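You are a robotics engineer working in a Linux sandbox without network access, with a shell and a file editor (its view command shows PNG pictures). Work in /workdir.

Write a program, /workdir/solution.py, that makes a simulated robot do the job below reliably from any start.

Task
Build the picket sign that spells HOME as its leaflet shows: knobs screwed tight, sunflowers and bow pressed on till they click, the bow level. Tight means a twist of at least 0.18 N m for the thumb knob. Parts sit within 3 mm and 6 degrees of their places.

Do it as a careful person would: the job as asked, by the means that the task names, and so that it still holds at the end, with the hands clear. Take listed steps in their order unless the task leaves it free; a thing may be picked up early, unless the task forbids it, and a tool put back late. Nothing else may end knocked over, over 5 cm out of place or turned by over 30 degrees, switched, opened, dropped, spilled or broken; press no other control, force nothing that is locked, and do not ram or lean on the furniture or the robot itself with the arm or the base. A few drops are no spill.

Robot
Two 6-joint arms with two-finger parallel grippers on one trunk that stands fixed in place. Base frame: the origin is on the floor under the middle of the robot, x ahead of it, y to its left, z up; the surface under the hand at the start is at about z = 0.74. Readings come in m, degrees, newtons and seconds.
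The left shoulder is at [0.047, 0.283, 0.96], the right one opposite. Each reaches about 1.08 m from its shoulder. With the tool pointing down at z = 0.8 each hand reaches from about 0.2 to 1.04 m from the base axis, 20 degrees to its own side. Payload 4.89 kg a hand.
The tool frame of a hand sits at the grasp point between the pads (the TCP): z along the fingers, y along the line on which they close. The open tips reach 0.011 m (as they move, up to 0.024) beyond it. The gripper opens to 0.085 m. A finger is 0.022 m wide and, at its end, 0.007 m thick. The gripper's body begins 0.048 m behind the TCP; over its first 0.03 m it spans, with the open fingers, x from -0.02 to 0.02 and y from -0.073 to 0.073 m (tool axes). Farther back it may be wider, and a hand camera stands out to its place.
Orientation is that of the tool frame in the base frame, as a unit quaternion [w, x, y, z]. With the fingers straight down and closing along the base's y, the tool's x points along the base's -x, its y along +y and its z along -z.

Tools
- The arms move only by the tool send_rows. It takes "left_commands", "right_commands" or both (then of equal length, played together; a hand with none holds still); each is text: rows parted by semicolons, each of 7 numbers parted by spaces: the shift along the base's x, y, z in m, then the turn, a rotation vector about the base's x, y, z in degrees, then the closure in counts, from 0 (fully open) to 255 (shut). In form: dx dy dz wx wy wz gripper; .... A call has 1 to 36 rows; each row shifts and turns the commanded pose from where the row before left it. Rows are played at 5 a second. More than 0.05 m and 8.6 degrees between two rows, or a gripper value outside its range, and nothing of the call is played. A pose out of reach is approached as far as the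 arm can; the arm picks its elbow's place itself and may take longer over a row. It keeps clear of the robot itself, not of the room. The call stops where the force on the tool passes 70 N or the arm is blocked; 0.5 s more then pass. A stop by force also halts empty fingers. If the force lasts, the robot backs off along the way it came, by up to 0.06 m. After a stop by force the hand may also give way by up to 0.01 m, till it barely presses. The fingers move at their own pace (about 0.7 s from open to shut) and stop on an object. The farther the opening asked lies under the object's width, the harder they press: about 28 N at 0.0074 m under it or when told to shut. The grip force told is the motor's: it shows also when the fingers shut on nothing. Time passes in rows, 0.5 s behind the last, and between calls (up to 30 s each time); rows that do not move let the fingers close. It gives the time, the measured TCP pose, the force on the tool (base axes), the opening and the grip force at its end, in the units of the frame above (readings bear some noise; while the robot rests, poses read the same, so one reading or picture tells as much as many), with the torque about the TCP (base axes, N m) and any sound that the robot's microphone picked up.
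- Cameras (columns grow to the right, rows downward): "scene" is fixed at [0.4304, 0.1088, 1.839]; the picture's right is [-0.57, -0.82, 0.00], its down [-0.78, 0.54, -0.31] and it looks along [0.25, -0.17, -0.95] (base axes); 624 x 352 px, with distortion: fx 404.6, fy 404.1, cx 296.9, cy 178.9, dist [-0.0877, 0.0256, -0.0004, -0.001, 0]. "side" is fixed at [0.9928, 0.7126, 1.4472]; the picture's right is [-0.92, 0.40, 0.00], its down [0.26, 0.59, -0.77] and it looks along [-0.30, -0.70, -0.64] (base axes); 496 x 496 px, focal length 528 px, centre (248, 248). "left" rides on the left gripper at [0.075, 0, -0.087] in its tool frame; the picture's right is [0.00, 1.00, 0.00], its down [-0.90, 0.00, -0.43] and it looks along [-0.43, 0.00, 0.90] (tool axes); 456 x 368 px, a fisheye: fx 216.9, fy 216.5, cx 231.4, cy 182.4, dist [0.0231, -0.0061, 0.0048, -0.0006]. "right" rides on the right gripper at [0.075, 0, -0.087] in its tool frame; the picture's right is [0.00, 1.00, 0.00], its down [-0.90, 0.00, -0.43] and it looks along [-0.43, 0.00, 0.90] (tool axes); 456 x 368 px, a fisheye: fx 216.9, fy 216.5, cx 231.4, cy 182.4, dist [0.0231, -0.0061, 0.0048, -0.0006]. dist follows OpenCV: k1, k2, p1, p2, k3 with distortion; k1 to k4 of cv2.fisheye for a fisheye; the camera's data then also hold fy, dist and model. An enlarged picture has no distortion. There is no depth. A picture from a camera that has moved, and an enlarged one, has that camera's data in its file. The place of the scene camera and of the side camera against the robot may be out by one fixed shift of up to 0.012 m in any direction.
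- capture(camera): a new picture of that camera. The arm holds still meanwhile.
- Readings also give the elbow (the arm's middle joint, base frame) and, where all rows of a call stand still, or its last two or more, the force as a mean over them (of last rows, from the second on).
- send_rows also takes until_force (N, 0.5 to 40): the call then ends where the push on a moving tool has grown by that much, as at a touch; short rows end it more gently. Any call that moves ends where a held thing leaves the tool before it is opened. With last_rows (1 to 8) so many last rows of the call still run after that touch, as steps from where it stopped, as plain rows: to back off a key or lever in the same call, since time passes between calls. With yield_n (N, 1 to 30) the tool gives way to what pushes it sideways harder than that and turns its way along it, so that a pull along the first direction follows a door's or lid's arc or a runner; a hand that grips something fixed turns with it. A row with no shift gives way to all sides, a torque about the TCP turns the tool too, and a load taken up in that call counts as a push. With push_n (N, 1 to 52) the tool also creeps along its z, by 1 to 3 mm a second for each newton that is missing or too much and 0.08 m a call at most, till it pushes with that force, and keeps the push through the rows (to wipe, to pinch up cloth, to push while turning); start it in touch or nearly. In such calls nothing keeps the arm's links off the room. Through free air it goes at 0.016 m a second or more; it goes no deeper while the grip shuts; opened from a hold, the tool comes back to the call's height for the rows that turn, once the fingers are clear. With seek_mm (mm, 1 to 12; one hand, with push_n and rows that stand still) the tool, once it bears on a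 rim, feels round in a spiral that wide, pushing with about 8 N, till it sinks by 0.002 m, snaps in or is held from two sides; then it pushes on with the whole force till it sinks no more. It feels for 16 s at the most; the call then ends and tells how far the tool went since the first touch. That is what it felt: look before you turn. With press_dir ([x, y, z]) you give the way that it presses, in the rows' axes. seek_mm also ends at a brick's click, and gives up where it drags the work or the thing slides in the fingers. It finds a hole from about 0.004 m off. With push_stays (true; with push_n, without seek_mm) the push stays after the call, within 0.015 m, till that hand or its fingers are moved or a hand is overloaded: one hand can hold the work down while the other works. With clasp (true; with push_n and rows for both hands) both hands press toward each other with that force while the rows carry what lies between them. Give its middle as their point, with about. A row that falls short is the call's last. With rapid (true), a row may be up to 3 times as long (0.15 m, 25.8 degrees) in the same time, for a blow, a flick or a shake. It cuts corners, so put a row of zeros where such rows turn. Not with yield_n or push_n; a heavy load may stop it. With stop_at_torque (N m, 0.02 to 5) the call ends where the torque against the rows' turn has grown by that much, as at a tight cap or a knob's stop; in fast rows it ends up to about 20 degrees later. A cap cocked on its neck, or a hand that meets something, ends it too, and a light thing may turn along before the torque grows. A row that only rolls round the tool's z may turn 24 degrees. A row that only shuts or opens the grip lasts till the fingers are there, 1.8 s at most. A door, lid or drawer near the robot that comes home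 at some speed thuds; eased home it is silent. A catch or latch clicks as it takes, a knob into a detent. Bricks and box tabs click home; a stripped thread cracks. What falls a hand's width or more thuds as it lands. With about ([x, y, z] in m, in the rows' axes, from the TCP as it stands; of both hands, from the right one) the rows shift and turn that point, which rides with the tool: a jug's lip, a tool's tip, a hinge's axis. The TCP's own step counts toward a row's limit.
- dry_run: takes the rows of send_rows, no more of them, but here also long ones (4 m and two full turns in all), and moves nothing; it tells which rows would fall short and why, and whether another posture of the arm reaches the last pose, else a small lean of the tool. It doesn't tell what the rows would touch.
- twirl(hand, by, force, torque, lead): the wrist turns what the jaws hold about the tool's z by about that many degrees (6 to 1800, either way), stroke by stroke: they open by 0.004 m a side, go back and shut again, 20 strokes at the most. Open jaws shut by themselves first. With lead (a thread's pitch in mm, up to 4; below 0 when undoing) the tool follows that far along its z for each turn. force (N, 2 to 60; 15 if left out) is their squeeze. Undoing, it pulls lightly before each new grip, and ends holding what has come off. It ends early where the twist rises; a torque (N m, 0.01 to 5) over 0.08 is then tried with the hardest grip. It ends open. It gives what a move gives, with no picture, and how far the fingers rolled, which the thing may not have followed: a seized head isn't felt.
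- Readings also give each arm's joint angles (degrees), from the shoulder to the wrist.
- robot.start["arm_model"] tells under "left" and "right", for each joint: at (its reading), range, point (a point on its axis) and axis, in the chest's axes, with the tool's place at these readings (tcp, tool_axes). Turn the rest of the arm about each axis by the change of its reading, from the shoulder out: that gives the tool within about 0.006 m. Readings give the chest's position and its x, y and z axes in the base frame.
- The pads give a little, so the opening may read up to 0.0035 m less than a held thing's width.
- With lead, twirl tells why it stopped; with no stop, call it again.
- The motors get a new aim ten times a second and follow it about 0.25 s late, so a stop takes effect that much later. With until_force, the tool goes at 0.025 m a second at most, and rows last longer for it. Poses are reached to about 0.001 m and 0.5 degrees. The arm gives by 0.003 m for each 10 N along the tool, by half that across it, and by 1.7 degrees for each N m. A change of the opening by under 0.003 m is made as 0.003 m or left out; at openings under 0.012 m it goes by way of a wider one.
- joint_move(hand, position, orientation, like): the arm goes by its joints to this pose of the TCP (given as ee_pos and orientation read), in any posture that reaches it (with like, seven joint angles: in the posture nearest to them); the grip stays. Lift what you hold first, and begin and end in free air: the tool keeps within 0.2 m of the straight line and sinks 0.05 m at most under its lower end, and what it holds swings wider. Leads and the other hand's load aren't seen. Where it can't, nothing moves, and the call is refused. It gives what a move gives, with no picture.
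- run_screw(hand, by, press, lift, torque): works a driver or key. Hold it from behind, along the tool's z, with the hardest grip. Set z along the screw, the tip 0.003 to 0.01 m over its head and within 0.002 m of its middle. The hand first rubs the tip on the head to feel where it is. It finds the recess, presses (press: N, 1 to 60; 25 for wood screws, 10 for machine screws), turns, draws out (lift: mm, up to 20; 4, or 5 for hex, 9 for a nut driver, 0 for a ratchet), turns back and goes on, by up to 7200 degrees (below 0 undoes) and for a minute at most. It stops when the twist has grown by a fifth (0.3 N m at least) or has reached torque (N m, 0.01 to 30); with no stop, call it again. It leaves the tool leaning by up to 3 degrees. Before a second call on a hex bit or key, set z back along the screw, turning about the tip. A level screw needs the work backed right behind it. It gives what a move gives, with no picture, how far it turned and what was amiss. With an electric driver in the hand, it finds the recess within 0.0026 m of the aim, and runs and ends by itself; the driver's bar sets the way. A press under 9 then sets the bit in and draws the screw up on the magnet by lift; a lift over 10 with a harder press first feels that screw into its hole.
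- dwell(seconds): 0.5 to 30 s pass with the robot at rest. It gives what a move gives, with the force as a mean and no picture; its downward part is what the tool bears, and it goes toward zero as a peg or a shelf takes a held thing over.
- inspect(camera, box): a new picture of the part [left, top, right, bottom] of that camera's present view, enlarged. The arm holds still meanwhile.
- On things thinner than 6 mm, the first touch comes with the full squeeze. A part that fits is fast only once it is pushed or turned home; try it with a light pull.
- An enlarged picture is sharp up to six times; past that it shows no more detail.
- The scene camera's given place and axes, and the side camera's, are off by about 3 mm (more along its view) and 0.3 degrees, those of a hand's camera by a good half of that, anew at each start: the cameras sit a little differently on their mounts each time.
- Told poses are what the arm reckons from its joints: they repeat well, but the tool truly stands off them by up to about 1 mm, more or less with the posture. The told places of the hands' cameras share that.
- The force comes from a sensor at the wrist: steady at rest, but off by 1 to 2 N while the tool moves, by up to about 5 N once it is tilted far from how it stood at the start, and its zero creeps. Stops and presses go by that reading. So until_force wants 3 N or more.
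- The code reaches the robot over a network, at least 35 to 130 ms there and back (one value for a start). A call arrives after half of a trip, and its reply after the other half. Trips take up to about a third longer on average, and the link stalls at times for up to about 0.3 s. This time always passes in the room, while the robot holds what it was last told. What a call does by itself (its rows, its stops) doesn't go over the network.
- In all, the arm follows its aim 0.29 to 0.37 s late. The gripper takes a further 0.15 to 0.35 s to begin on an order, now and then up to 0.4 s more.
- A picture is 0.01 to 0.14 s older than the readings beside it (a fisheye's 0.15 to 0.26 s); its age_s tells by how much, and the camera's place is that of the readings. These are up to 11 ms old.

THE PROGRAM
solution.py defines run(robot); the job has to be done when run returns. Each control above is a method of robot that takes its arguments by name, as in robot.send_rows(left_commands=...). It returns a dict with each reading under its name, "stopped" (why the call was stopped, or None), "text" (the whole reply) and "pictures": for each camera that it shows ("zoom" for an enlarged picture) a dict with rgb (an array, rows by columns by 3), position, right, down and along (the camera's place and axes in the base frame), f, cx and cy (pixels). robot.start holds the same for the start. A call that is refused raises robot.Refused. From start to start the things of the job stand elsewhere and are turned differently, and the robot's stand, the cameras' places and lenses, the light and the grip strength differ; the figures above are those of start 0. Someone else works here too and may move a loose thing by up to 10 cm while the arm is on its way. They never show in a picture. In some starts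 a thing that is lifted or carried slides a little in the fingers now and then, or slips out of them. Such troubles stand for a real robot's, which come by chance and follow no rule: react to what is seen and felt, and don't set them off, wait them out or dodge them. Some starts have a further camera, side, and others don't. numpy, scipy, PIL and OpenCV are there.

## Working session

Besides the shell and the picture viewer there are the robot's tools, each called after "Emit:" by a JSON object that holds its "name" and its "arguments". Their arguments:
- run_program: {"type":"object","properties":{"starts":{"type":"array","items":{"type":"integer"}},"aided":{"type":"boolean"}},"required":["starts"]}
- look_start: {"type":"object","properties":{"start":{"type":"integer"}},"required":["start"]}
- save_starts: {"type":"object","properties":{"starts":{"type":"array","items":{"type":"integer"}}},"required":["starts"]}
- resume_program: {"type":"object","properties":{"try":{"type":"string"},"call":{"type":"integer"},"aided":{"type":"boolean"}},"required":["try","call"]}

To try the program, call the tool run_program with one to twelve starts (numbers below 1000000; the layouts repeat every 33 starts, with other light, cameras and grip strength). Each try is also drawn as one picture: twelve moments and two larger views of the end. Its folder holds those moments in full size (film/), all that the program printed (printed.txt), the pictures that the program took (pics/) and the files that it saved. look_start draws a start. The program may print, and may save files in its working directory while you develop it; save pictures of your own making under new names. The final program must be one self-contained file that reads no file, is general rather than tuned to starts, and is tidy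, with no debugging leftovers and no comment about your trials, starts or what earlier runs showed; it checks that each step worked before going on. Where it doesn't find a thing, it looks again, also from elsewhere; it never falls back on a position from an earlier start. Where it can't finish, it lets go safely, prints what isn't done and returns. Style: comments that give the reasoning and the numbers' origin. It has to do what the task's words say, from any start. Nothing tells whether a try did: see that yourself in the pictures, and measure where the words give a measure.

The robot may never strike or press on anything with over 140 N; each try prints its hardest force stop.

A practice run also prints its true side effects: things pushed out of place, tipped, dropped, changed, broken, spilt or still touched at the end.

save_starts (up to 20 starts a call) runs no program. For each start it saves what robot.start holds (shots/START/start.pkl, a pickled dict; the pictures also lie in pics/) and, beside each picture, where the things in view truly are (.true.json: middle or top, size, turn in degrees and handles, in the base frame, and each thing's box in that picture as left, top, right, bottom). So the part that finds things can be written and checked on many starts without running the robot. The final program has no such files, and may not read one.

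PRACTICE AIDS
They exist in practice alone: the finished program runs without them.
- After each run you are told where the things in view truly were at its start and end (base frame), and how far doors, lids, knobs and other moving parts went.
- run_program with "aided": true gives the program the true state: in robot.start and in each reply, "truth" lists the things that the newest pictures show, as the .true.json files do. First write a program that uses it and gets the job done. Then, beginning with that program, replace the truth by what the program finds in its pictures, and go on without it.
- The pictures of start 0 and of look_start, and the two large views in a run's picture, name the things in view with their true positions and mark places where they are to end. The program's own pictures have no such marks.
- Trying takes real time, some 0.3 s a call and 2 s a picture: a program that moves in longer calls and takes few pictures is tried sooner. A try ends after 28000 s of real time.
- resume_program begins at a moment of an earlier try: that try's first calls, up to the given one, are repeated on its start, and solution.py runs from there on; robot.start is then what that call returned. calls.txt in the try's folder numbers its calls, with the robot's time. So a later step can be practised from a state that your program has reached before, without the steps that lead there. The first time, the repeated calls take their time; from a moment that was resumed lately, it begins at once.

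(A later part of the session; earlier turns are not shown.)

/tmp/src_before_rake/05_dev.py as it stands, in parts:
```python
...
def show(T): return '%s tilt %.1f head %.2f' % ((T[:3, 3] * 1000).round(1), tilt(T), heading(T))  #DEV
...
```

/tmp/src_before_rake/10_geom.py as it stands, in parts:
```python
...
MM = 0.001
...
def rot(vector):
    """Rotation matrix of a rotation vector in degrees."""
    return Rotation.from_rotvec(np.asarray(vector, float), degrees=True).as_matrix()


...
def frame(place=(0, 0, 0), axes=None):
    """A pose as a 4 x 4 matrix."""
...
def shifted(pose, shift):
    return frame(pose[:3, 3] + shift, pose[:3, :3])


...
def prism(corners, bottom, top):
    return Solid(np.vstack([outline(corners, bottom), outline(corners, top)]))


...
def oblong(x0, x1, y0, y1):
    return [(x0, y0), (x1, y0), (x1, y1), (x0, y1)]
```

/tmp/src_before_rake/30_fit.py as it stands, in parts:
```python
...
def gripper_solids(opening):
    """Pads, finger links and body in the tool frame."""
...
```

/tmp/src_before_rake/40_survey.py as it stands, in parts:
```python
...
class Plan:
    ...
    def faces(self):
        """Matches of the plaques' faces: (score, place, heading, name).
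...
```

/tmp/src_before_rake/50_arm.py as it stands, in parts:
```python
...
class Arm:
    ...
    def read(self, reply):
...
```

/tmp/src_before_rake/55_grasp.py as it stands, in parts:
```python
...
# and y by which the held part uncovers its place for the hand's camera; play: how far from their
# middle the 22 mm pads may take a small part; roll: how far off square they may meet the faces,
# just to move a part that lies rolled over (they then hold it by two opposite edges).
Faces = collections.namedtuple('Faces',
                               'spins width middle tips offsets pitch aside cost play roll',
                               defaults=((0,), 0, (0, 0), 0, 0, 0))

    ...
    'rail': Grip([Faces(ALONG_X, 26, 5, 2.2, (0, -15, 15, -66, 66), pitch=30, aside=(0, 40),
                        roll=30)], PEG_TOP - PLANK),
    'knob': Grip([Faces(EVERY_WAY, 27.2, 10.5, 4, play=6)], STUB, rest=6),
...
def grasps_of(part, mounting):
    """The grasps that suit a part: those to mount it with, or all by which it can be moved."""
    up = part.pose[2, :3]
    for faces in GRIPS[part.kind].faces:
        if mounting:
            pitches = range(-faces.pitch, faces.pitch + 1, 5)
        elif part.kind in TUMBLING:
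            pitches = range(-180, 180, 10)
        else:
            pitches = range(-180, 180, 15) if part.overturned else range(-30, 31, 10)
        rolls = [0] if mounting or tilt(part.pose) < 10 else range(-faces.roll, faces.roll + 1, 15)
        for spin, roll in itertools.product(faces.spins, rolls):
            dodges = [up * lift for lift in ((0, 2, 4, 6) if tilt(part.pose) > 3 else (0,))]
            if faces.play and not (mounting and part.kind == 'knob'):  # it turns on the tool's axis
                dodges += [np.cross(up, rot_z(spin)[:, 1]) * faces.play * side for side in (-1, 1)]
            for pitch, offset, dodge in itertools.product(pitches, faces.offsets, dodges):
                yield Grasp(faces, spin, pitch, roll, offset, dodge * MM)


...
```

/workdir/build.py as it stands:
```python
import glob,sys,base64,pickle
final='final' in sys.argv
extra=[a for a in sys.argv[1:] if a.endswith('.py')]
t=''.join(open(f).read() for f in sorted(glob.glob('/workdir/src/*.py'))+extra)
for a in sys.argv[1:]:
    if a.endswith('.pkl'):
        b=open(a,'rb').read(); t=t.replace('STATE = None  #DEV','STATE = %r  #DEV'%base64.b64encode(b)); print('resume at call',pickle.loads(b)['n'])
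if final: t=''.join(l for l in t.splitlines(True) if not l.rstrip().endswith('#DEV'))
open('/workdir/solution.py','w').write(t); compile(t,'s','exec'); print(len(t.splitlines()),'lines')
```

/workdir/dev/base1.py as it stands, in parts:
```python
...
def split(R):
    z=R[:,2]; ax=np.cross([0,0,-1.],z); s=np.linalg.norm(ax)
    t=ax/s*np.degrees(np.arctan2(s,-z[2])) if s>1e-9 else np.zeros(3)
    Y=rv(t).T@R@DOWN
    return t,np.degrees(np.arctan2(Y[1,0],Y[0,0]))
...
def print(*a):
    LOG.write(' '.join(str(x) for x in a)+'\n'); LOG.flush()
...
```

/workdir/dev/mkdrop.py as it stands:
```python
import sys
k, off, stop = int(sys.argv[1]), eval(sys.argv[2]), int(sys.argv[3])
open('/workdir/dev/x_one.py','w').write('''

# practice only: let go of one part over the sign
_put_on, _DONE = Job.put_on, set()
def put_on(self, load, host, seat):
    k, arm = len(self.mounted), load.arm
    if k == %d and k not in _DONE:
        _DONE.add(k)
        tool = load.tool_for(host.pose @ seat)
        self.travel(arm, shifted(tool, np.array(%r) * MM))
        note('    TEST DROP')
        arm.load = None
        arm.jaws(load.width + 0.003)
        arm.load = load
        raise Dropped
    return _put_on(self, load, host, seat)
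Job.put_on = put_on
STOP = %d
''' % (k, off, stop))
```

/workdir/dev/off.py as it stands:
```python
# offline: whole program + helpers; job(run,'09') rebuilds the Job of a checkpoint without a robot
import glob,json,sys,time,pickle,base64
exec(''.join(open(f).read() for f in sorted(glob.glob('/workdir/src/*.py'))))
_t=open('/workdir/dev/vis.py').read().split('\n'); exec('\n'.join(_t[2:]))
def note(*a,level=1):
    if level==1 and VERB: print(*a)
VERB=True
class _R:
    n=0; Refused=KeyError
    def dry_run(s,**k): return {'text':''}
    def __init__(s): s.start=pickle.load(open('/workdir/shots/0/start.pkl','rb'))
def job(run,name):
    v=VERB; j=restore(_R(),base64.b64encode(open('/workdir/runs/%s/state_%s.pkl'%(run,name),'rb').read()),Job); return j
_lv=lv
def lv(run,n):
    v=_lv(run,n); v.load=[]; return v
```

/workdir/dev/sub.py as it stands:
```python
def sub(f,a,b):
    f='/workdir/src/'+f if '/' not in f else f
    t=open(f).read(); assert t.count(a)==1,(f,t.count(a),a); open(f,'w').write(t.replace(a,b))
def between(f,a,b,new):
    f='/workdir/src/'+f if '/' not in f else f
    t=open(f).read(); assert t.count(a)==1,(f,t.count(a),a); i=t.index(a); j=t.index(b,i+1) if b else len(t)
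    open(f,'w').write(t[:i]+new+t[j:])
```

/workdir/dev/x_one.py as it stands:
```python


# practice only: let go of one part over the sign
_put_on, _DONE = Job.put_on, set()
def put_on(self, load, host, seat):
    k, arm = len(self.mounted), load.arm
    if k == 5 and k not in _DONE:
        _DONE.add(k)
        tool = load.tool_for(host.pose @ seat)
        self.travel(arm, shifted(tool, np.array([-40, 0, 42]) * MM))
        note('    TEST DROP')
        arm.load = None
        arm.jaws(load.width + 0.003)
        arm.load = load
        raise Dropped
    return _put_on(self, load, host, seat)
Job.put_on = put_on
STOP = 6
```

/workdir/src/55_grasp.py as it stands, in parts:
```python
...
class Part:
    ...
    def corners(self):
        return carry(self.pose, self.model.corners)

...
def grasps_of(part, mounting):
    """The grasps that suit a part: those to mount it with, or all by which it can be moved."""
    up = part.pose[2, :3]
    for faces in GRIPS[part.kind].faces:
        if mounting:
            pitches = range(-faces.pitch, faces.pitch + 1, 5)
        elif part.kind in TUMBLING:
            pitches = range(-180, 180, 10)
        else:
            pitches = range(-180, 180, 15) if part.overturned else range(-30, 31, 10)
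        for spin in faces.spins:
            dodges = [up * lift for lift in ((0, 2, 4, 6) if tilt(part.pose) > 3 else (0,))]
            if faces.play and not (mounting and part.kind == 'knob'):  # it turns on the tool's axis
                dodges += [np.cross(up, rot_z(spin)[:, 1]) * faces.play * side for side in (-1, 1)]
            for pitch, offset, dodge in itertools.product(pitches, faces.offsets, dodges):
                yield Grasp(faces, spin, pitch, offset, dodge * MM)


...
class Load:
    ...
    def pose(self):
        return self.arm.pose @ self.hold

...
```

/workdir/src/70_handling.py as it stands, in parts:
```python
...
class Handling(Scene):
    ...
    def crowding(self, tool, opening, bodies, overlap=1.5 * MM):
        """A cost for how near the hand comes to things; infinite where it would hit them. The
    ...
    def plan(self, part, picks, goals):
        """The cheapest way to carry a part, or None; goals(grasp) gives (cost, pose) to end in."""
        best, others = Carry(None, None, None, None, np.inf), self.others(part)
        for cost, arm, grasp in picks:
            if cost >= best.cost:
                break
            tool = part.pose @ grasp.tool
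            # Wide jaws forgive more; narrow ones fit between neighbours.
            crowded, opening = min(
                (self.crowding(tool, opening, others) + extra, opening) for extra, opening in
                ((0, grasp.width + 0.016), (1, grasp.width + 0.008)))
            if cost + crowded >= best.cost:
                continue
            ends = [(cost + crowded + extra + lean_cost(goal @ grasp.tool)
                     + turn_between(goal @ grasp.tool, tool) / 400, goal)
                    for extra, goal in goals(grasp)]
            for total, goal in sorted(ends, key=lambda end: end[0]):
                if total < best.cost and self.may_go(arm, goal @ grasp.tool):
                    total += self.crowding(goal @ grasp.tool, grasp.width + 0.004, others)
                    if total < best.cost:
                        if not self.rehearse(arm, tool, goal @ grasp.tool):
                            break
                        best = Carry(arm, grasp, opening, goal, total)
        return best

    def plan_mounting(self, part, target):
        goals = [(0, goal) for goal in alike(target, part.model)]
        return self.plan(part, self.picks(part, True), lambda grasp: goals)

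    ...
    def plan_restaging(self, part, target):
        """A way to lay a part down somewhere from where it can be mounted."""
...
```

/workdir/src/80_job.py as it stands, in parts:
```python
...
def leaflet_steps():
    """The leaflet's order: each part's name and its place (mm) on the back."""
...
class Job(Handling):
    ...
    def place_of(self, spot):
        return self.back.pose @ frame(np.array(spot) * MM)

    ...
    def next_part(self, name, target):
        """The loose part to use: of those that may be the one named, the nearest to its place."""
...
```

```bash
cd /workdir && cut -c1-200 runs/030_start108/log.txt | grep -v "shows\|stock" | sed -n 12,60p; grep -A14 "TIP BACK" runs/030_start108/full.txt | cut -c1-220 | head -40
```

```text
    TEST DROP
    DROPPED at [535.2 -64.9 814.3] tilt 0.3 head 0.02 524.8
    refind [(0.86, [-20.0, -0.0], 2.0, 'rail')]
      flat 0.16 [519.6 -65.6 754.8] tilt 0.1 head 0.55 free 0.16 [518.4 -65.6 754.6] tilt 0.8 head 0.49
      flat 0.16 [519.6 -65.6 754.8] tilt 0.1 head 0.55 free 0.59 [514.9 -65.6 755.8] tilt 30.7 head 0.39
  located rail [514.9 -65.6 755.8] tilt 30.7 head 0.39 share 0.59 views 6 
    TIP BACK
    poked [508.  -65.5 790.8] [508.41 -65.71 770.16] [ 0.6 -0.5  0.7]
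    drawn [493.4 -65.3 790.1] [ 0.  -0.9  4.7] None
    refind [(0.84, [3.0, 1.0], 2.0, 'rail')]
      flat 0.20 [523.2 -64.6 753.8] tilt 0.1 head 0.15 free 0.20 [523.1 -64.7 753.8] tilt 0.4 head 0.19
      flat 0.20 [523.2 -64.6 753.8] tilt 0.1 head 0.15 free 0.43 [520.  -64.8 754.7] tilt 22.6 head 0.36
  located rail [520.  -64.8 754.7] tilt 22.6 head 0.36 share 0.43 views 9 
    TIP BACK
    poked [511.1 -64.4 791.1] [511.59 -64.86 767.94] [-1.1 -0.3  1.8]
    drawn [496.1 -64.4 789.9] [-0.2 -0.3  6.5] None
    refind [(0.86, [-0.0, -0.0], 2.0, 'rail')]
      flat 0.27 [524.4 -65.4 753.3] tilt 0.2 head 0.24 free 0.28 [524.2 -65.5 753.3] tilt 1.0 head 0.28
      flat 0.27 [524.4 -65.4 753.3] tilt 0.2 head 0.24 free 0.52 [521.1 -65.5 753.9] tilt 21.1 head 0.37
  located rail [521.1 -65.5 753.9] tilt 21.1 head 0.37 share 0.52 views 12 
    TIP BACK
    poked [512.1 -65.1 791.1] [512.31 -65.56 766.93] [0.2 0.1 0.8]
    drawn [496.8 -65.3 790.8] [0.6 0.1 5.2] None
    refind [(0.84, [-3.0, 1.0], 2.0, 'rail')]
      flat 0.23 [524.3 -64.8 753.4] tilt 0.2 head 0.18 free 0.24 [524.2 -64.9 753.4] tilt 0.8 head 0.21
      flat 0.23 [524.3 -64.8 753.4] tilt 0.2 head 0.18 free 0.43 [521.  -64.9 754.2] tilt 21.4 head 0.25
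  located rail [521.  -64.9 754.2] tilt 21.4 head 0.25 share 0.43 views 15 
    TIP BACK
    poked [512.1 -65.  790.9] [512.31 -64.97 767.31] [-1.2 -0.6  1.2]
    drawn [496.3 -65.6 790. ] [-1.5  0.   5.4] None
    refind [(0.87, [-0.0, -0.0], 2.0, 'rail')]
      flat 0.23 [525.5 -65.4 753.2] tilt 0.1 head 0.14 free 0.23 [525.3 -65.4 753.2] tilt 0.8 head 0.14
      flat 0.23 [525.5 -65.4 753.2] tilt 0.1 head 0.14 free 0.48 [521.9 -65.5 753.9] tilt 21.9 head 0.28
  located rail [521.9 -65.5 753.9] tilt 21.9 head 0.28 share 0.48 views 18 
    TIP BACK
    poked [512.8 -65.6 790.8] [513.3  -65.5  767.11] [ 0.4 -0.3  0.6]
    drawn [497.8 -65.5 790. ] [ 1.1 -1.4  4.9] None
    refind [(0.85, [-2.0, -0.0], 2.0, 'rail')]
      flat 0.23 [525.  -64.9 752.9] tilt 0.1 head 0.11 free 0.23 [524.9 -64.9 752.9] tilt 0.8 head 0.13
      flat 0.23 [525.  -64.9 752.9] tilt 0.1 head 0.11 free 0.48 [521.7 -64.9 753.8] tilt 21.6 head 0.21
  located rail [521.7 -64.9 753.8] tilt 21.6 head 0.21 share 0.48 views 21 
    TIP BACK
    poked [513.6 -65.  790.5] [513.05 -64.98 766.87] [-1.  -0.1  1.2]
    drawn [497.9 -64.4 790.7] [-0.2  0.   7. ] None
    refind [(0.86, [-2.0, -0.0], 2.0, 'rail')]
      flat 0.31 [526.4 -70.6 766.9] tilt 0.2 head 0.25 free 0.31 [526.5 -70.4 767. ] tilt 0.5 head 0.18
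      flat 0.31 [526.4 -70.6 766.9] tilt 0.2 head 0.25 free 0.50 [522.5 -65.5 753.7] tilt 20.6 head 0.29
  located rail [522.5 -65.5 753.7] tilt 20.6 head 0.29 share 0.50 views 24 
    TIP BACK
    TIP BACK
    l 544.4 [ 420.2  519.8 1020. ] f [-1.3 -0.1  0.7] tq [ 0.06 -0.17  0.03] w 0.0853 
    r 548.7 [509.2 -65.9 838.5] f [ 1.  -0.2  0.4] tq [ 0.07  0.13 -0.01] w 0.0 
    r 549.8 [508.2 -65.3 801.4] f [ 0.1 -0.5  0.6] tq [0.08 0.02 0.  ] w 0.0 
    r 553.4 [508.  -65.5 790.8] f [ 0.6 -0.5  0.7] tq [0.09 0.06 0.  ] w 0.0 {'stopped': "stopped in row 15 (right hand): the force on the tool changed by as much as was asked; the commanded pose now lies on the row's li
    poked [508.  -65.5 790.8] [508.41 -65.71 770.16] [ 0.6 -0.5  0.7]
    r 555.7 [493.4 -65.3 790.1] f [ 0.  -0.9  4.7] tq [ 0.06  0.11 -0.03] w 0.0 
    drawn [493.4 -65.3 790.1] [ 0.  -0.9  4.7] None
    r 557.2 [493.2 -65.5 828.3] f [ 0.5  0.1 -0.3] tq [-0.01  0.09  0.  ] w 0.0 
    r 559.1 [517.1 -65.8 919.6] f [ 0.1  0.2 -0.5] tq [-0.04  0.04 -0.01] w 0.0848 
    view 9
    refind [(0.84, [3.0, 1.0], 2.0, 'rail')]
    r 561.4 [ 481.  -123.9  897.3] f [-0.   0.1  0.3] tq [-0.07  0.03 -0.01] w 0.0848 
    view 10
    r 563.8 [559.9  -4.2 896.9] f [ 0.4  0.4 -0.5] tq [ 0.01 -0.01  0.01] w 0.0848 
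--
    TIP BACK
    r 569.0 [ 419.  -520.6 1020.7] f [ 0.2  0.  -0.2] tq [-0.12  0.11 -0.01] w 0.0848 
    l 574.4 [511.4 -65.5 837.2] f [-0.4 -0.2  0.5] tq [ 0.06 -0.07  0.04] w 0.0 
    l 575.7 [511.5 -64.5 800.3] f [-0.5  0.7  1.2] tq [-0.1  -0.05  0.04] w 0.0 
    l 576.8 [511.8 -65.5 799.8] f [-0.6  0.  -0.1] tq [ 0.   -0.06  0.04] w 0.0 
    l 577.9 [511.2 -64.7 799.2] f [-0.8 -0.2  0.2] tq [ 0.02 -0.1   0.04] w 0.0 
    l 580.8 [511.1 -64.4 791.1] f [-1.1 -0.3  1.8] tq [ 0.03 -0.14  0.04] w 0.0 {'stopped': "stopped in row 12 (left hand): the force on the tool changed by as much as was asked; the commanded pose now lies on the row's 
    poked [511.1 -64.4 791.1] [511.59 -64.86 767.94] [-1.1 -0.3  1.8]
    l 583.2 [496.1 -64.4 789.9] f [-0.2 -0.3  6.5] tq [ 0.11 -0.1   0.05] w 0.0 
    drawn [496.1 -64.4 789.9] [-0.2 -0.3  6.5] None
    l 584.7 [495.8 -64.6 828.2] f [-1.1 -0.1  0.8] tq [ 0.01 -0.14  0.03] w 0.0 
    l 586.6 [522.  -65.3 919.1] f [-1.1 -0.1  1.2] tq [ 0.06 -0.11  0.03] w 0.0853 
    view 12
    refind [(0.86, [-0.0, -0.0], 2.0, 'rail')]
    l 588.9 [481.6  -4.5 896.8] f [-0.7  0.1 -0.1] tq [ 0.   -0.03  0.04] w 0.0853 
--
    TIP BACK
    l 597.0 [ 420.6  520.  1020.3] f [-1.   0.   0.6] tq [ 0.11 -0.12  0.04] w 0.0853 
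    r 601.9 [512.9 -65.5 836.2] f [ 0.3  0.1 -0.1] tq [-0.06  0.08  0.  ] w 0.0 
    r 603.0 [511.7 -66.  798.5] f [0.2 0.4 0.2] tq [-0.07  0.05  0.  ] w 0.0 
    r 604.2 [512.1 -65.4 798.9] f [ 0.8  0.1 -0.2] tq [-0.02  0.12  0.  ] w 0.0 
    r 605.3 [513.1 -65.6 798.9] f [ 0.5 -0.8  0. ] tq [0.11 0.08 0.  ] w 0.0 
    r 606.4 [512.3 -65.1 798.8] f [ 0.  -0.4 -0.2] tq [ 0.06  0.   -0.02] w 0.0 
    r 609.3 [512.1 -65.1 791.1] f [0.2 0.1 0.8] tq [ 0.01  0.01 -0.01] w 0.0 {'stopped': "stopped in row 12 (right hand): the force on the tool changed by as much as was asked; the commanded pose now lies on the row's li
```

```bash
cd /workdir && cp /tmp/src_before_rake/*.py src/ && python3 - <<'EOF'
exec(open('/workdir/dev/sub.py').read())
f='55_grasp.py'
sub(f,"""small part; roll: how far off square they may meet the faces,
# just to move a part that lies rolled over (they then hold it by two opposite edges).
Faces = collections.namedtuple('Faces',
                               'spins width middle tips offsets pitch aside cost play roll',
                               defaults=((0,), 0, (0, 0), 0, 0, 0))""","""small part. Two more serve just to move a part. roll: how far
# off square the pads may meet the faces (they then hold two opposite edges); ends: offsets at which
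# a part that has fallen beside the sign stands out past the pickets.
Faces = collections.namedtuple('Faces',
                               'spins width middle tips offsets pitch aside cost play roll ends',
                               defaults=((0,), 0, (0, 0), 0, 0, 0, ()))""")
sub(f,"roll=30)]","roll=30, ends=(-135, 135))]")
sub(f,"""        for spin, roll in itertools.product(faces.spins, rolls):
""","""        offsets = faces.offsets + (() if mounting else faces.ends)
        for spin, roll in itertools.product(faces.spins, rolls):
""")
sub(f,"itertools.product(pitches, faces.offsets, dodges)","itertools.product(pitches, offsets, dodges)")
EOF
cat > /tmp/t1.py <<'EOF'
exec(open('/workdir/dev/off.py').read())
j=job('028_start108','05')
part=[p for p in j.loose if p.kind=='rail'][0]
target=j.place_of((-62,0,9))
for x,z,roll in ((513.1,757.4,37.7),(514.9,755.8,30.7),(521.7,753.8,21.6),(526,749,0),(532,749,0),(538,749,0)):
    part.pose=frame([x*MM,-0.065,z*MM],rot([0,roll,0])); part.failed=[]
    for k in range(2):
        t=time.time()
        m=j.plan_mounting(part,target); p=j.plan_restaging(part,target)
        print(x,roll,'direct %.1f'%m.cost,'restage %.1f'%p.cost, p.grasp and (p.arm.side,p.grasp.name,p.grasp.pitch,p.opening,show(part.pose@p.grasp.tool)),'%.0fs'%(time.time()-t))
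        if p.grasp: part.failed.append(part.pose@p.grasp.tool)
EOF
python3 /tmp/t1.py
```

```text
513.1 37.7 direct inf restage 13.6 ('left', (90, 26, -30, 15, [-1.2, 0.0, 1.6]), -10, 0.034, '[519.42 -53.06 781.78] tilt 167.40 head -91.35') 17s
513.1 37.7 direct inf restage 13.6 ('left', (270, 26, 30, 15, [-1.2, 0.0, 1.6]), -10, 0.034, '[519.42 -76.94 781.78] tilt 167.40 head 91.35') 17s
514.9 30.7 direct inf restage 11.3 ('left', (90, 26, -30, 0, [-0.0, 0.0, 0.0]), 0, 0.034, '[517.67 -65.   777.74] tilt 179.30 head -90.00') 19s
514.9 30.7 direct inf restage 11.8 ('left', (90, 26, -30, -15, [-0.0, 0.0, 0.0]), 0, 0.034, '[517.67 -80.   777.74] tilt 179.30 head -90.00') 20s
521.7 21.6 direct inf restage 13.6 ('left', (90, 26, -15, -135, [-0.7, 0.0, 1.9]), -10, 0.042, '[ 526.27 -203.34  780.66] tilt 168.04 head -91.16') 21s
521.7 21.6 direct inf restage 13.6 ('left', (270, 26, 15, -135, [-0.7, 0.0, 1.9]), -10, 0.042, '[526.27  73.34 780.66] tilt 168.04 head 91.16') 21s
526 0 direct inf restage 11.8 ('left', (90, 26, 0, 135, [0.0, 0.0, 0.0]), 20, 0.042, '[526.    77.15 776.54] tilt 160.00 head -90.00') 5s
526 0 direct inf restage 12.7 ('left', (90, 26, 0, -135, [0.0, 0.0, 0.0]), -20, 0.034, '[ 526.   -207.15  776.54] tilt 160.00 head -90.00') 5s
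532 0 direct inf restage inf None 5s
532 0 direct inf restage inf None 5s
538 0 direct inf restage inf None 5s
538 0 direct inf restage inf None 5s
```

```bash
cd /workdir && cat > /tmp/t2.py <<'EOF'
exec(open('/workdir/dev/off.py').read())
VERB=False
def cloud(div):
    @functools.lru_cache(maxsize=None)
    def hand_cloud(opening_mm):
        solids = gripper_solids(opening_mm * MM) + [
            prism(oblong(20, 100, -25, 25), -76, -135), prism(oblong(-55, 55, -55, 55), -140, -300)]
        points = []
        for solid in solids:
            faces = np.sort(ConvexHull(solid.corners).simplices)
            for edge in {pair for face in faces for pair in itertools.combinations(face, 2)}:
                a, b = solid.corners[list(edge)]
                count = int(np.linalg.norm(a - b) / div(solid)) + 2
                points.append(np.linspace(a, b, count))
        return np.unique(np.vstack(points).round(5), axis=0)
    return hand_cloud
A=cloud(lambda s:max(0.004,s.radius/5)); B=cloud(lambda s:s.radius/10)
print(len(A(34)),len(B(34)),[round(s.radius*1000) for s in gripper_solids(0.034)])
runs=sorted(glob.glob('/workdir/runs/026*'))[int(sys.argv[1])::2]
steps=leaflet_steps(); T=[0,0]; same=n=0
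for r in runs:
    r=r.split('/')[-1]
    for k,(name,spot) in enumerate(steps):
        j=job(r,'%02d'%k); target=j.place_of(spot); part=j.next_part(name,target)
        if part.name=='plaque': continue
        out=[]
        for i,c in enumerate((A,B)):
            hand_cloud=c; t=time.time(); p=j.plan_mounting(part,target); T[i]+=time.time()-t
            out.append((round(p.cost,1),p.grasp and (p.arm.side,p.grasp.name,p.grasp.pitch,p.opening)))
        n+=1
        if out[0][1]==out[1][1] and abs(out[0][0]-out[1][0])<0.3: same+=1
        else: print(r,k,name,out)
print(same,n,T)
EOF
(python3 /tmp/t2.py 0 > /tmp/o0.txt &  python3 /tmp/t2.py 1 > /tmp/o1.txt; wait); cat /tmp/o0.txt /tmp/o1.txt | cut -c1-260
```

```text
892 1800 [60, 46, 22, 60, 22, 60]
026_start69 1 green picket [(np.float64(1.4), ('left', (0, 52, 0, 0, [0.0, 0.0, 0.0]), 0, 0.068)), (np.float64(1.8), ('left', (0, 52, 0, 0, [0.0, 0.0, 0.0]), -5, 0.068))]
026_start69 3 green picket [(np.float64(1.5), ('right', (0, 52, 0, 0, [0.0, 0.0, 0.0]), 0, 0.068)), (np.float64(2.0), ('right', (0, 52, 0, 0, [0.0, 0.0, 0.0]), -5, 0.068))]
026_start71 1 green picket [(np.float64(1.4), ('left', (0, 52, 0, 0, [0.0, 0.0, 0.0]), 0, 0.068)), (np.float64(1.8), ('left', (0, 52, 0, 0, [0.0, 0.0, 0.0]), -5, 0.068))]
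026_start71 3 green picket [(np.float64(1.5), ('right', (0, 52, 0, 0, [0.0, 0.0, 0.0]), 0, 0.068)), (np.float64(2.0), ('right', (0, 52, 0, 0, [0.0, 0.0, 0.0]), -5, 0.068))]
026_start73 5 rail [(np.float64(1.3), ('right', (270, 26, 0, 0, [0.0, 0.0, 0.0]), 0, 0.042)), (np.float64(2.1), ('right', (270, 26, 0, -15, [0.0, 0.0, 0.0]), 0, 0.042))]
026_start75 2 white picket [(np.float64(1.4), ('right', (0, 52, 0, 0, [0.0, 0.0, 0.0]), 0, 0.068)), (np.float64(1.8), ('right', (0, 52, 0, 0, [0.0, 0.0, 0.0]), -5, 0.068))]
026_start75 3 green picket [(np.float64(1.3), ('right', (0, 52, 0, 0, [0.0, 0.0, 0.0]), 0, 0.068)), (np.float64(1.8), ('right', (0, 52, 0, 0, [0.0, 0.0, 0.0]), -5, 0.068))]
026_start77 1 green picket [(np.float64(1.4), ('left', (0, 52, 0, 0, [0.0, 0.0, 0.0]), 0, 0.068)), (np.float64(1.8), ('left', (0, 52, 0, 0, [0.0, 0.0, 0.0]), -5, 0.068))]
026_start77 3 green picket [(np.float64(2.4), ('right', (0, 52, 0, 0, [0.0, 0.0, 0.0]), 0, 0.068)), (np.float64(2.7), ('right', (0, 52, 0, 0, [0.0, 0.0, 0.0]), 0, 0.068))]
84 93 [11.388621091842651, 17.116166353225708]
892 1800 [60, 46, 22, 60, 22, 60]
026_start68 18 bow [(inf, None), (inf, None)]
026_start70 17 E [(np.float64(3.8), ('right', (270, 56, 0, -10, [0.0, 0.0, 0.0]), -20, 0.07200000000000001)), (np.float64(4.7), ('right', (270, 56, 0, -10, [0.0, 0.0, 0.0]), -20, 0.07200000000000001))]
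026_start74 17 E [(np.float64(3.2), ('right', (270, 56, 0, 0, [0.0, 0.0, 0.0]), 0, 0.07200000000000001)), (np.float64(3.7), ('right', (270, 56, 0, 0, [0.0, 0.0, 0.0]), -5, 0.07200000000000001))]
026_start74 18 bow [(inf, None), (inf, None)]
026_start76 3 green picket [(np.float64(1.9), ('right', (180, 52, 0, 0, [0.0, 0.0, 0.0]), 0, 0.068)), (np.float64(2.3), ('right', (180, 52, 0, 0, [0.0, 0.0, 0.0]), -5, 0.068))]
026_start78 2 white picket [(np.float64(2.3), ('right', (0, 52, 0, 0, [0.0, 0.0, 0.0]), -5, 0.068)), (np.float64(2.4), ('right', (0, 52, 0, 0, [0.0, 0.0, 0.0]), 0, 0.068))]
88 94 [11.812060832977295, 16.598124027252197]
```

```bash
cd /workdir && python3 - <<'EOF'
exec(open('/workdir/dev/sub.py').read())
f='70_handling.py'
sub(f,"""            if cost + crowded >= best.cost:
                continue
""","""            # A 9 mm plank may hide between two of the hand's points, but not at both depths.
            if (cost + crowded >= best.cost or np.isinf(
                    self.crowding(shifted(tool, -0.005 * tool[:3, 2]), opening, others))):
                continue
""")
EOF
python3 /tmp/t1.py
```

```text
513.1 37.7 direct inf restage 14.3 ('left', (270, 26, 30, -135, [-0.0, 0.0, 0.0]), -10, 0.042, '[519.42  73.06 779.78] tilt 167.40 head 91.35') 18s
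513.1 37.7 direct inf restage 14.6 ('left', (90, 26, -30, -135, [-0.0, 0.0, 0.0]), -10, 0.042, '[ 519.42 -203.06  779.78] tilt 167.40 head -91.35') 20s
514.9 30.7 direct inf restage 13.1 ('left', (90, 26, -15, 135, [-0.0, 0.0, 0.0]), 0, 0.042, '[522.65  70.   778.59] tilt 164.30 head -90.00') 23s
514.9 30.7 direct inf restage 13.6 ('left', (90, 26, -15, -135, [-0.0, 0.0, 0.0]), -10, 0.034, '[ 523.35 -203.34  779.62] tilt 161.45 head -92.73') 24s
521.7 21.6 direct inf restage 13.6 ('left', (90, 26, -15, -135, [-0.7, 0.0, 1.9]), -10, 0.042, '[ 526.27 -203.34  780.66] tilt 168.04 head -91.16') 24s
521.7 21.6 direct inf restage 13.6 ('left', (270, 26, 15, -135, [-0.7, 0.0, 1.9]), -10, 0.042, '[526.27  73.34 780.66] tilt 168.04 head 91.16') 24s
526 0 direct inf restage 11.8 ('left', (90, 26, 0, 135, [0.0, 0.0, 0.0]), 20, 0.042, '[526.    77.15 776.54] tilt 160.00 head -90.00') 6s
526 0 direct inf restage 12.7 ('left', (90, 26, 0, -135, [0.0, 0.0, 0.0]), -20, 0.034, '[ 526.   -207.15  776.54] tilt 160.00 head -90.00') 6s
532 0 direct inf restage inf None 6s
532 0 direct inf restage inf None 6s
538 0 direct inf restage inf None 6s
538 0 direct inf restage inf None 6s
```

```bash
cd /workdir && python3 build.py dev/x_one.py runs/028_start108/state_05.pkl
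```

```text
resume at call 349
2410 lines
```

Emit:
{"name": "resume_program", "arguments": {"try": "028_start108", "call": 349}}

```text
start 108: the program ran to its end; ended at 780 s after 185 calls; force stops 0; side effects: none; picture: runs/031_start108/film.png
truly, at the start (base frame, m): sign back middle [0.65, -0.065, 0.769], turned -90.0 degrees; white picket middle [0.596, 0.32, 0.765], turned -90.0 degrees; green picket middle [0.596, 0.235, 0.765], turned -90.0 degrees; white picket middle [0.596, -0.365, 0.765], turned -90.0 degrees; green picket middle [0.596, -0.45, 0.765], turned -90.0 degrees; cross rail middle [0.497, -0.065, 0.761], turned -90.0 degrees; cross rail middle [0.8, -0.065, 0.761], turned -90.0 degrees; letter h plaque middle [0.832, 0.229, 0.756], turned 156.0 degrees; wreath plaque middle [0.822, 0.32, 0.765], turned -117.0 degrees; letter m plaque middle [0.746, -0.399, 0.757], turned -2.0 degrees; letter e plaque middle [0.832, -0.349, 0.756], turned -57.0 degrees; thumb knob middle [0.503, 0.178, 0.758], turned 94.0 degrees; sunflower button middle [0.64, 0.145, 0.759], turned -90.0 degrees; thumb knob middle [0.551, 0.113, 0.758], turned -97.0 degrees; sunflower button middle [0.705, 0.145, 0.759], turned -90.0 degrees; thumb knob middle [0.471, -0.261, 0.758], turned 34.0 degrees
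truly, at the end (base frame, m): sign back middle [0.65, -0.065, 0.769], turned -90.0 degrees; white picket middle [0.649, 0.034, 0.771], turned -89.0 degrees; green picket middle [0.649, -0.032, 0.771], turned -90.0 degrees; white picket middle [0.649, -0.098, 0.771], turned -90.0 degrees; green picket middle [0.649, -0.164, 0.771], turned -90.0 degrees; cross rail middle [0.576, -0.065, 0.776], turned -90.0 degrees; cross rail middle [0.7, -0.065, 0.776], turned -90.0 degrees; letter h plaque middle [0.832, 0.229, 0.756], turned 156.0 degrees; wreath plaque middle [0.822, 0.32, 0.765], turned -117.0 degrees; letter m plaque middle [0.746, -0.399, 0.757], turned -2.0 degrees; letter e plaque middle [0.832, -0.349, 0.756], turned -57.0 degrees; thumb knob middle [0.503, 0.178, 0.758], turned 94.0 degrees; sunflower button middle [0.64, 0.145, 0.759], turned -90.0 degrees; thumb knob middle [0.551, 0.113, 0.758], turned -97.0 degrees; sunflower button middle [0.705, 0.145, 0.759], turned -90.0 degrees; thumb knob middle [0.471, -0.261, 0.758], turned 34.0 degrees
Not mounted: knob, knob, knob, knob, sunflower, sunflower, sunflower, sunflower, H, wreath, M, E, bow
```

```bash
cd /workdir && cut -c1-200 runs/031_start108/log.txt | grep -v "shows\|stock\|flat " | sed -n 9,70p
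```

```text
    in hand 5 shift [ 0.79 -0.12 -0.24] turn [0.   0.12 0.1 ] share 0.47 w 0.026
    TEST DROP
    DROPPED at [535.4 -65.4 814.4] tilt 0.4 head -0.17 526.3
    refind [(0.88, [-20.0, -0.0], -2.0, 'rail')]
  located rail [515.1 -65.3 756.2] tilt 27.8 head -0.57 share 0.55 views 6 
  plan RESTAGE right (90, 26, -15, -135, [-0.0, -0.0, 0.0]) pitch -10 open 42 cost 12.2 goal [498.  -63.  763.3] tilt 0.0 head -2.00
    refit [515.4 -65.3 755.8] tilt 27.3 head -0.52
    BLOCKED 0.0043884729715071335 True
    refind [(0.85, [-2.0, -0.0], -2.0, 'rail')]
  located rail [515.3 -65.9 755.5] tilt 28.4 head -0.47 share 0.65 views 10 
  plan RESTAGE right (270, 26, 15, -135, [-0.0, -0.0, 0.0]) pitch -10 open 34 cost 13.5 goal [498.  -63.  763.3] tilt 0.0 head -2.00
    refit [515.2 -65.8 755.4] tilt 28.9 head -0.50
    BLOCKED 0.004156773603412056 True
    refind [(0.87, [-2.0, 1.0], -2.0, 'rail')]
  located rail [515.  -65.4 755.9] tilt 27.9 head -0.63 share 0.66 views 14 
  plan RESTAGE right (270, 26, 15, 135, [-0.0, -0.0, 0.0]) pitch 10 open 42 cost 14.1 goal [498.  -63.  763.3] tilt 0.0 head -2.00
    refit [515.1 -65.4 755.8] tilt 27.7 head -0.60
    refit [515.1 -65.4 755.8] tilt 27.6 head -0.60
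    gripped 0.0272 hold [131.7  -3.1  49.6] tilt 162.0 head 92.48
    in hand 19 shift [ 0.42 -0.8  -0.09] turn [-0.07 -0.21 -0.26] share 0.82 w 0.0272
    SLID? 0.41 0.59
    in hand 20 shift [-0.56 -0.17 17.14] turn [-0.09 -6.27 -0.16] share 0.59 w 0.0267
    refind [(0.94, [-3.0, -5.0], -2.0, 'rail')]
  located rail [496.7 -68.3 756.8] tilt 0.1 head -1.27 share 0.44 views 21 
  plan direct right (90, 26, 0, 0, [-0.0, 0.0, 0.0]) pitch 0 open 42 cost 1.3 goal [575.4 -65.2 772. ] tilt 0.0 head -0.11
    refit [496.3 -68.1 757.3] tilt 0.1 head -1.26
    refit [496.3 -68.1 757.4] tilt 0.1 head -1.32
    gripped 0.026 hold [ 0.4  0.1 25.3] tilt 179.6 head -89.90
    in hand 26 shift [-0.25 -0.23 -0.05] turn [0.  0.1 0.1] share 0.47 w 0.026
    DROPPED at [496.4 -67.8 787.2] tilt 0.2 head -1.41 729.3
    refind [(0.93, [-0.0, -0.0], -2.0, 'rail')]
  located rail [496.5 -67.8 756.8] tilt 0.1 head -1.29 share 0.41 views 27 
  plan direct right (90, 26, 0, -15, [-0.0, 0.0, 0.0]) pitch 0 open 42 cost 1.8 goal [575.4 -65.2 772. ] tilt 0.0 head -0.11
    refit [496.5 -67.7 757.1] tilt 0.2 head -1.30
    refit [496.5 -67.6 757.1] tilt 0.2 head -1.28
    gripped 0.026 hold [-14.9   0.1  25.9] tilt 179.9 head -90.01
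    in hand 32 shift [-0.1  -0.22 -0.05] turn [-0.    0.11 -0.01] share 0.47 w 0.026
    sign [33] [-0.59  0.15  0.05] turn -0.17 share 0.78 350
    in hand 34 shift [ 0.4   0.05 -0.62] turn [ 0.01  0.67 -0.01] share 0.69 w 0.026
    host 35 [ 0.39 -0.08  0.  ] share 0.72 58 
    down: height 1.0 off [ 0.64 -0.09] force [-0.4 -0.2  0.6] True 
    sign [36] [ 0.26  0.61 -0.02] turn 0.14 share 0.80 575
    check 37 [ 0.5  -0.98] turn -0.20 shares [0.6]
```

```bash
cd /workdir && python3 dev/mkdrop.py 14 '[39.2,39.89,55.02]' 15; python3 build.py dev/x_one.py runs/028_start99/state_14.pkl
```

```text
resume at call 881
2410 lines
```

Emit:
{"name": "resume_program", "arguments": {"try": "028_start99", "call": 881}}

```text
start 99: the program ran to its end; ended at 2035 s after 270 calls; force stops 0; side effects: none; picture: runs/032_start99/film.png
truly, at the start (base frame, m): sign back middle [0.7, -0.015, 0.769], turned -90.0 degrees; white picket middle [0.646, 0.37, 0.765], turned -90.0 degrees; green picket middle [0.646, 0.285, 0.765], turned -90.0 degrees; white picket middle [0.647, -0.315, 0.765], turned -90.0 degrees; green picket middle [0.647, -0.4, 0.765], turned -90.0 degrees; cross rail middle [0.547, -0.015, 0.761], turned -90.0 degrees; cross rail middle [0.85, -0.015, 0.761], turned -90.0 degrees; letter h plaque middle [0.877, 0.279, 0.757], turned 34.0 degrees; wreath plaque middle [0.82, 0.37, 0.765], turned -90.0 degrees; letter m plaque middle [0.843, -0.289, 0.757], turned -79.0 degrees; letter e plaque middle [0.901, -0.382, 0.753], turned -111.0 degrees; thumb knob middle [0.546, 0.159, 0.758], turned -160.0 degrees; sunflower button middle [0.69, 0.195, 0.759], turned -90.0 degrees; thumb knob middle [0.613, 0.221, 0.758],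 turned -156.0 degrees; sunflower button middle [0.755, 0.195, 0.759], turned -90.0 degrees; thumb knob middle [0.538, -0.21, 0.758], turned -124.0 degrees
truly, at the end (base frame, m): sign back middle [0.698, -0.013, 0.769], turned -91.0 degrees; white picket middle [0.698, 0.085, 0.771], turned -91.0 degrees; green picket middle [0.696, 0.02, 0.771], turned -91.0 degrees; white picket middle [0.696, -0.046, 0.771], turned -91.0 degrees; green picket middle [0.694, -0.112, 0.771], turned -91.0 degrees; cross rail middle [0.622, -0.012, 0.776], turned -91.0 degrees; cross rail middle [0.746, -0.014, 0.776], turned -91.0 degrees; letter h plaque middle [0.686, 0.085, 0.78], turned 89.0 degrees; wreath plaque middle [0.82, 0.37, 0.765], turned -90.0 degrees; letter m plaque middle [0.843, -0.289, 0.757], turned -79.0 degrees; letter e plaque middle [0.902, -0.382, 0.753], turned -110.0 degrees; thumb knob middle [0.624, 0.087, 0.79], turned 171.0 degrees; sunflower button middle [0.623, 0.021, 0.792], turned -91.0 degrees; thumb knob middle [0.748, 0.085, 0.79], turned -176.0 degrees; sunflower button middle [0.747, 0.019, 0.792], turned -91.0 degrees; thumb knob middle [0.621, -0.111, 0.79], turned -146.0 degrees
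Not mounted: wreath, M, E, bow
```

```bash
cd /workdir && cut -c1-200 runs/032_start99/log.txt | grep -v "shows\|stock\|flat " | sed -n 1,90p
```

```text
checkpoint 14 call 881
STEP 14 H (0, 99.0, 9.0) t 1814.8
    refind [(0.87, [3.0, -3.0], 120.0, 'plaque')]
      letters {'H': 0.95, 'M': 0.72, 'E': 0.37}
  located H [876.5 279.2 748.9] tilt 14.2 head -58.48 share 0.88 views 0 
  plan direct left (0, 50, 0, 0, [-0.0, -0.0, 0.0]) pitch 0 open 66 cost 1.0 goal [686.   86.5 772. ] tilt 0.0 head -0.84
    refit [876.5 279.3 748.8] tilt 14.2 head -58.51
    refit [876.5 279.3 748.8] tilt 14.1 head -58.53
    gripped 0.0499 hold [-0.4  0.1 27. ] tilt 179.8 head 179.72
    in hand 5 shift [-0.02  0.01 -0.09] turn [-0.03  0.06  0.42] share 0.94 w 0.0499
    TEST DROP
    DROPPED at [725.3 125.4 827. ] tilt 0.2 head -0.60 1855.5
    refind [(0.96, [6.0, 54.0], 0.0, 'plaque')]
  located plaque [731.6 180.  765.4] tilt 179.9 head -5.77 share 0.87 views 6 
  plan RESTAGE left (90, 56, 0, 0, [-0.0, 0.0, -2.0]) pitch -135 open 72 cost 40.4 goal [617.7 198.6 773.8] tilt 90.0 head -30.84
    refit [731.7 180.1 765.3] tilt 179.8 head -5.79
    refit [731.7 180.3 765.2] tilt 179.3 head -5.92
    gripped 0.0559 hold [ 4.1  1.  12. ] tilt 44.5 head -89.86
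    in hand 11 shift [ 0.52 -0.06 -0.25] turn [ 0.09  0.12 -0.14] share 0.99 w 0.0559
    in hand 12 shift [-0.01  0.05  0.1 ] turn [ 0.13 -0.12 -0.02] share 0.99 w 0.0559
    refind [(0.51, [8.0, -1.0], 120.0, 'plaque')]
  located plaque [617.8 198.4 774.5] tilt 89.6 head -31.47 share 0.92 views 13 
  plan RESTAGE left (90, 56, 0, 0, [-0.0, -0.0, 0.0]) pitch -60 open 72 cost 7.1 goal [677.7 197.7 763.3] tilt 35.0 head -30.84
    refit [617.9 198.5 774. ] tilt 90.3 head -31.47
    refit [617.9 198.5 774.1] tilt 90.1 head -31.51
    gripped 0.0559 hold [ 8.6 -0.3 21.2] tilt 120.2 head -90.14
    in hand 18 shift [-0.93 -0.01  0.13] turn [-0.01 -1.54  0.02] share 0.86 w 0.0559
    in hand 19 shift [ 0.26  0.   -0.2 ] turn [-0.    2.54  0.08] share 0.96 w 0.0559
    refind [(0.94, [-6.0, -7.0], 150.0, 'plaque')]
      letters {'H': 0.91, 'M': 0.69, 'E': 0.38}
  located H [675.1 193.  749.6] tilt 0.2 head -30.63 share 0.87 views 20 
  plan direct left (0, 50, 0, 0, [-0.0, -0.0, 0.0]) pitch 0 open 66 cost 0.2 goal [686.   86.5 772. ] tilt 0.0 head -0.84
    refit [675.1 193.1 749.4] tilt 0.4 head -30.59
    refit [675.1 193.1 749.5] tilt 0.5 head -30.61
    gripped 0.0499 hold [ 0.5 -0.2 26.6] tilt 179.9 head -179.88
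    in hand 25 shift [ 0.07 -0.02  0.08] turn [-0.05 -0.03  0.07] share 0.95 w 0.0499
    sign [26] [-0.77 -0.39  0.3 ] turn -0.16 share 0.73 553
    in hand 27 shift [-0.16  0.    0.14] turn [-0.05 -0.04 -0.03] share 0.96 w 0.0499
    host 28 [-0.01  0.01  0.  ] share 0.74 163 
    down: height 0.1 off [-0.19 -0.38] force [-0.3 -0.5  0. ] True 
    sign [29] [-0.31 -0.33  0.22] turn -0.04 share 0.72 542
    check 30 [ 0.33 -0.18] turn -0.31 shares [0.89]
```

```bash
cd /workdir && python3 dev/mkdrop.py 17 '[44.36,-46.05,56.98]' 99; python3 build.py dev/x_one.py runs/028_start109/state_17.pkl
```

```text
resume at call 1106
2410 lines
```

Emit:
{"name": "resume_program", "arguments": {"try": "028_start109", "call": 1106}}

```text
start 109: the program ran to its end; ended at 2340 s after 268 calls; force stops 0; side effects: none; picture: runs/033_start109/film.png
truly, at the start (base frame, m): sign back middle [0.7, -0.015, 0.769], turned -90.0 degrees; white picket middle [0.646, 0.37, 0.765], turned -90.0 degrees; green picket middle [0.646, 0.285, 0.765], turned -90.0 degrees; white picket middle [0.646, -0.315, 0.765], turned -90.0 degrees; green picket middle [0.672, -0.395, 0.763], turned 88.0 degrees; cross rail middle [0.547, -0.015, 0.761], turned -90.0 degrees; cross rail middle [0.85, -0.015, 0.761], turned -90.0 degrees; letter h plaque middle [0.82, 0.285, 0.757], turned -90.0 degrees; wreath plaque middle [0.802, 0.369, 0.765], turned 99.0 degrees; letter m plaque middle [0.951, -0.299, 0.748], turned -129.0 degrees; letter e plaque middle [0.849, -0.283, 0.757], turned 89.0 degrees; thumb knob middle [0.549, 0.154, 0.758], turned -103.0 degrees; sunflower button middle [0.69, 0.195, 0.759], turned -90.0 degrees; thumb knob middle [0.625, 0.195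, 0.758], turned -90.0 degrees; sunflower button middle [0.755, 0.195, 0.759], turned -90.0 degrees; thumb knob middle [0.577, -0.255, 0.758], turned -17.0 degrees
truly, at the end (base frame, m): sign back middle [0.699, -0.015, 0.769], turned -90.0 degrees; white picket middle [0.698, 0.084, 0.771], turned -90.0 degrees; green picket middle [0.697, 0.018, 0.771], turned -91.0 degrees; white picket middle [0.697, -0.047, 0.771], turned -90.0 degrees; green picket middle [0.697, -0.113, 0.771], turned -90.0 degrees; cross rail middle [0.624, -0.014, 0.776], turned -91.0 degrees; cross rail middle [0.748, -0.015, 0.776], turned -90.0 degrees; letter h plaque middle [0.686, 0.084, 0.78], turned -90.0 degrees; wreath plaque middle [0.685, 0.018, 0.788], turned -92.0 degrees; letter m plaque middle [0.686, -0.047, 0.78], turned -90.0 degrees; letter e plaque middle [0.685, -0.113, 0.78], turned -90.0 degrees; thumb knob middle [0.624, 0.085, 0.79], turned -129.0 degrees; sunflower button middle [0.624, 0.019, 0.792], turned -91.0 degrees; thumb knob middle [0.748, 0.084, 0.79], turned -129.0 degrees; sunflower button middle [0.748, 0.018, 0.792], turned -90.0 degrees; thumb knob middle [0.623, -0.113, 0.79], turned -40.0 degrees
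The sign is finished.
```

```bash
cd /workdir && cut -c1-200 runs/033_start109/log.txt | grep -v "shows\|stock\|flat " | sed -n 1,70p
```

```text
checkpoint 17 call 1106
STEP 17 E (0, -99.0, 9.0) t 2044.6
    refind [(0.87, [-3.0, -0.0], 0.0, 'plaque')]
      letters {'H': 0.43, 'M': 0.28, 'E': 0.89}
  located E [ 849.4 -284.3  749.2] tilt 0.2 head 179.34 share 0.85 views 0 
  plan direct right (180, 50, 0, 0, [0.0, -0.0, 0.0]) pitch 0 open 66 cost 2.7 goal [ 685.5 -114.2  772. ] tilt 0.0 head -0.37
    refit [ 849.3 -284.1  749.4] tilt 0.3 head 179.31
    refit [ 849.2 -284.   749.5] tilt 0.4 head 179.31
    gripped 0.05 hold [-0.3 -0.3 27.1] tilt 180.0 head -0.11
    in hand 5 shift [-0.08 -0.12 -0.02] turn [0.04 0.11 0.07] share 0.94 w 0.05
    TEST DROP
    DROPPED at [ 729.2 -159.2  828.9] tilt 0.1 head -0.64 2077.9
    refind [(0.98, [7.0, -57.0], 10.0, 'plaque')]
  located plaque [ 736.6 -216.   765.4] tilt 179.9 head 6.45 share 0.85 views 6 
  plan RESTAGE right (270, 56, 0, 0, [-0.0, -0.0, -2.0]) pitch -135 open 72 cost 42.6 goal [ 847.  -287.   773.8] tilt 90.0 head -0.00
    refit [ 736.5 -216.1  765.6] tilt 179.6 head 6.50
    refit [ 736.5 -215.9  765.6] tilt 179.6 head 6.53
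    gripped 0.056 hold [ 4.8 -0.1 12.2] tilt 45.8 head 90.06
    in hand 11 shift [ 0.19 -0.09  0.05] turn [ 0.03 -0.03  0.13] share 0.94 w 0.056
    in hand 12 shift [-0.08 -0.01  0.01] turn [0.01 0.01 0.02] share 1.00 w 0.056
    refind []
  located plaque [ 847.3 -287.5  773.9] tilt 89.6 head -0.10 share 0.89 views 13 
  plan RESTAGE right (90, 56, 0, 0, [-0.0, 0.0, 0.0]) pitch 60 open 72 cost 9.5 goal [ 847.  -287.   763.3] tilt 35.0 head -0.00
    refit [ 847.4 -287.5  773.9] tilt 89.6 head -0.11
    refit [ 847.4 -287.5  774. ] tilt 89.7 head -0.13
    gripped 0.056 hold [-8.6  0.4 21. ] tilt 119.9 head -90.07
    in hand 18 shift [-0.05 -0.1  -0.18] turn [-0.    0.11 -0.51] share 0.86 w 0.056
    SLID? 0.17 1.00
    in hand 19 shift [5.09 0.14 9.75] turn [-0.23 -0.81  1.16] share 1.00 w 0.056
    refind [(0.87, [-3.0, 6.0], 0.0, 'plaque')]
      letters {'H': 0.4, 'M': 0.25, 'E': 0.88}
  located E [ 847.6 -283.   749.2] tilt 0.1 head -0.49 share 0.86 views 20 
  plan direct right (0, 50, 0, 0, [-0.0, 0.0, 0.0]) pitch 0 open 66 cost 2.3 goal [ 685.5 -114.2  772. ] tilt 0.0 head -0.37
    refit [ 847.5 -283.1  749.1] tilt 0.2 head -0.47
    refit [ 847.5 -283.1  749.1] tilt 0.2 head -0.42
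    gripped 0.05 hold [ 0.1  0.  27. ] tilt 179.8 head 179.73
    in hand 25 shift [ 0.26 -0.14 -0.09] turn [0.06 0.09 0.06] share 0.94 w 0.05
    sign [26] [-0.04 -0.27  0.07] turn -0.02 share 0.76 291
    in hand 27 shift [-0.    0.   -0.02] turn [0.03 0.05 0.06] share 0.93 w 0.05
    host 28 [-0.18 -0.08  0.  ] share 0.82 160 
    down: height 0.7 off [0.2  0.27] force [-0.9  0.9  0.6] True 
    sign [29] [ 0.38 -0.03  0.19] turn 0.03 share 0.69 510
    check 30 [-0.11  0.22] turn 0.19 shares [0.85]
checkpoint 18 call 1316
STEP 18 bow (18.0, 33.0, 34.7) t 2251.7
    refind [(0.62, [4.0, 1.0], 40.0, 'bow')]
      poses ['0.91@0', '0.62@180', '0.86@0', '0.86@0', '0.86@0', '0.62@180', '0.62@180']
  located bow [919.7 311.9 739.6] tilt 0.0 head 31.61 share 0.86 views 32 
  plan direct left (0, 46, 0, 0, [0.0, -0.0, 0.0]) pitch 0 open 62 cost 0.2 goal [704.7  17.4 797.7] tilt 0.0 head -0.36
    refit [919.7 312.  740. ] tilt 0.0 head 31.67
    refit [919.6 312.1 740. ] tilt 0.0 head 31.66
    gripped 0.046 hold [-0.1  0.  24.9] tilt 179.7 head 179.92
    in hand 37 shift [-0.24 -0.04  0.03] turn [-0.03 -0.05  0.35] share 0.92 w 0.046
    sign [38] [-1.    1.19  0.23] turn 0.11 share 0.59 489
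    in hand 39 shift [-0.33 -0.06  0.31] turn [-0.03 -1.09 -0.05] share 0.91 w 0.046
    host 40 [-0.24 -0.04 -0.  ] share 0.80 151 
    down: height 0.2 off [ 0.23 -0.44] force [-0.3 -0.8  0.6] True 
    press: sunk 1.3 force [-2.42  1.77 17.43] snap
    sign [41] [ 0.29 -0.26  0.17] turn 0.01 share 0.65 579
    check 42 [-1.1   0.02] turn 0.05 shares [0.71]
    sign [44, 45] [-0.06 -0.19  0.03] turn 0.08 share 0.60 621
    sign [46, 47] [ 0.5  -0.67  0.05] turn -0.13 share 0.63 536
```

```bash
cd /workdir && sed -i 's/18: .7/18: 0/' dev/x_drops.py && python3 build.py dev/x_drops.py
```

```text
2419 lines
```

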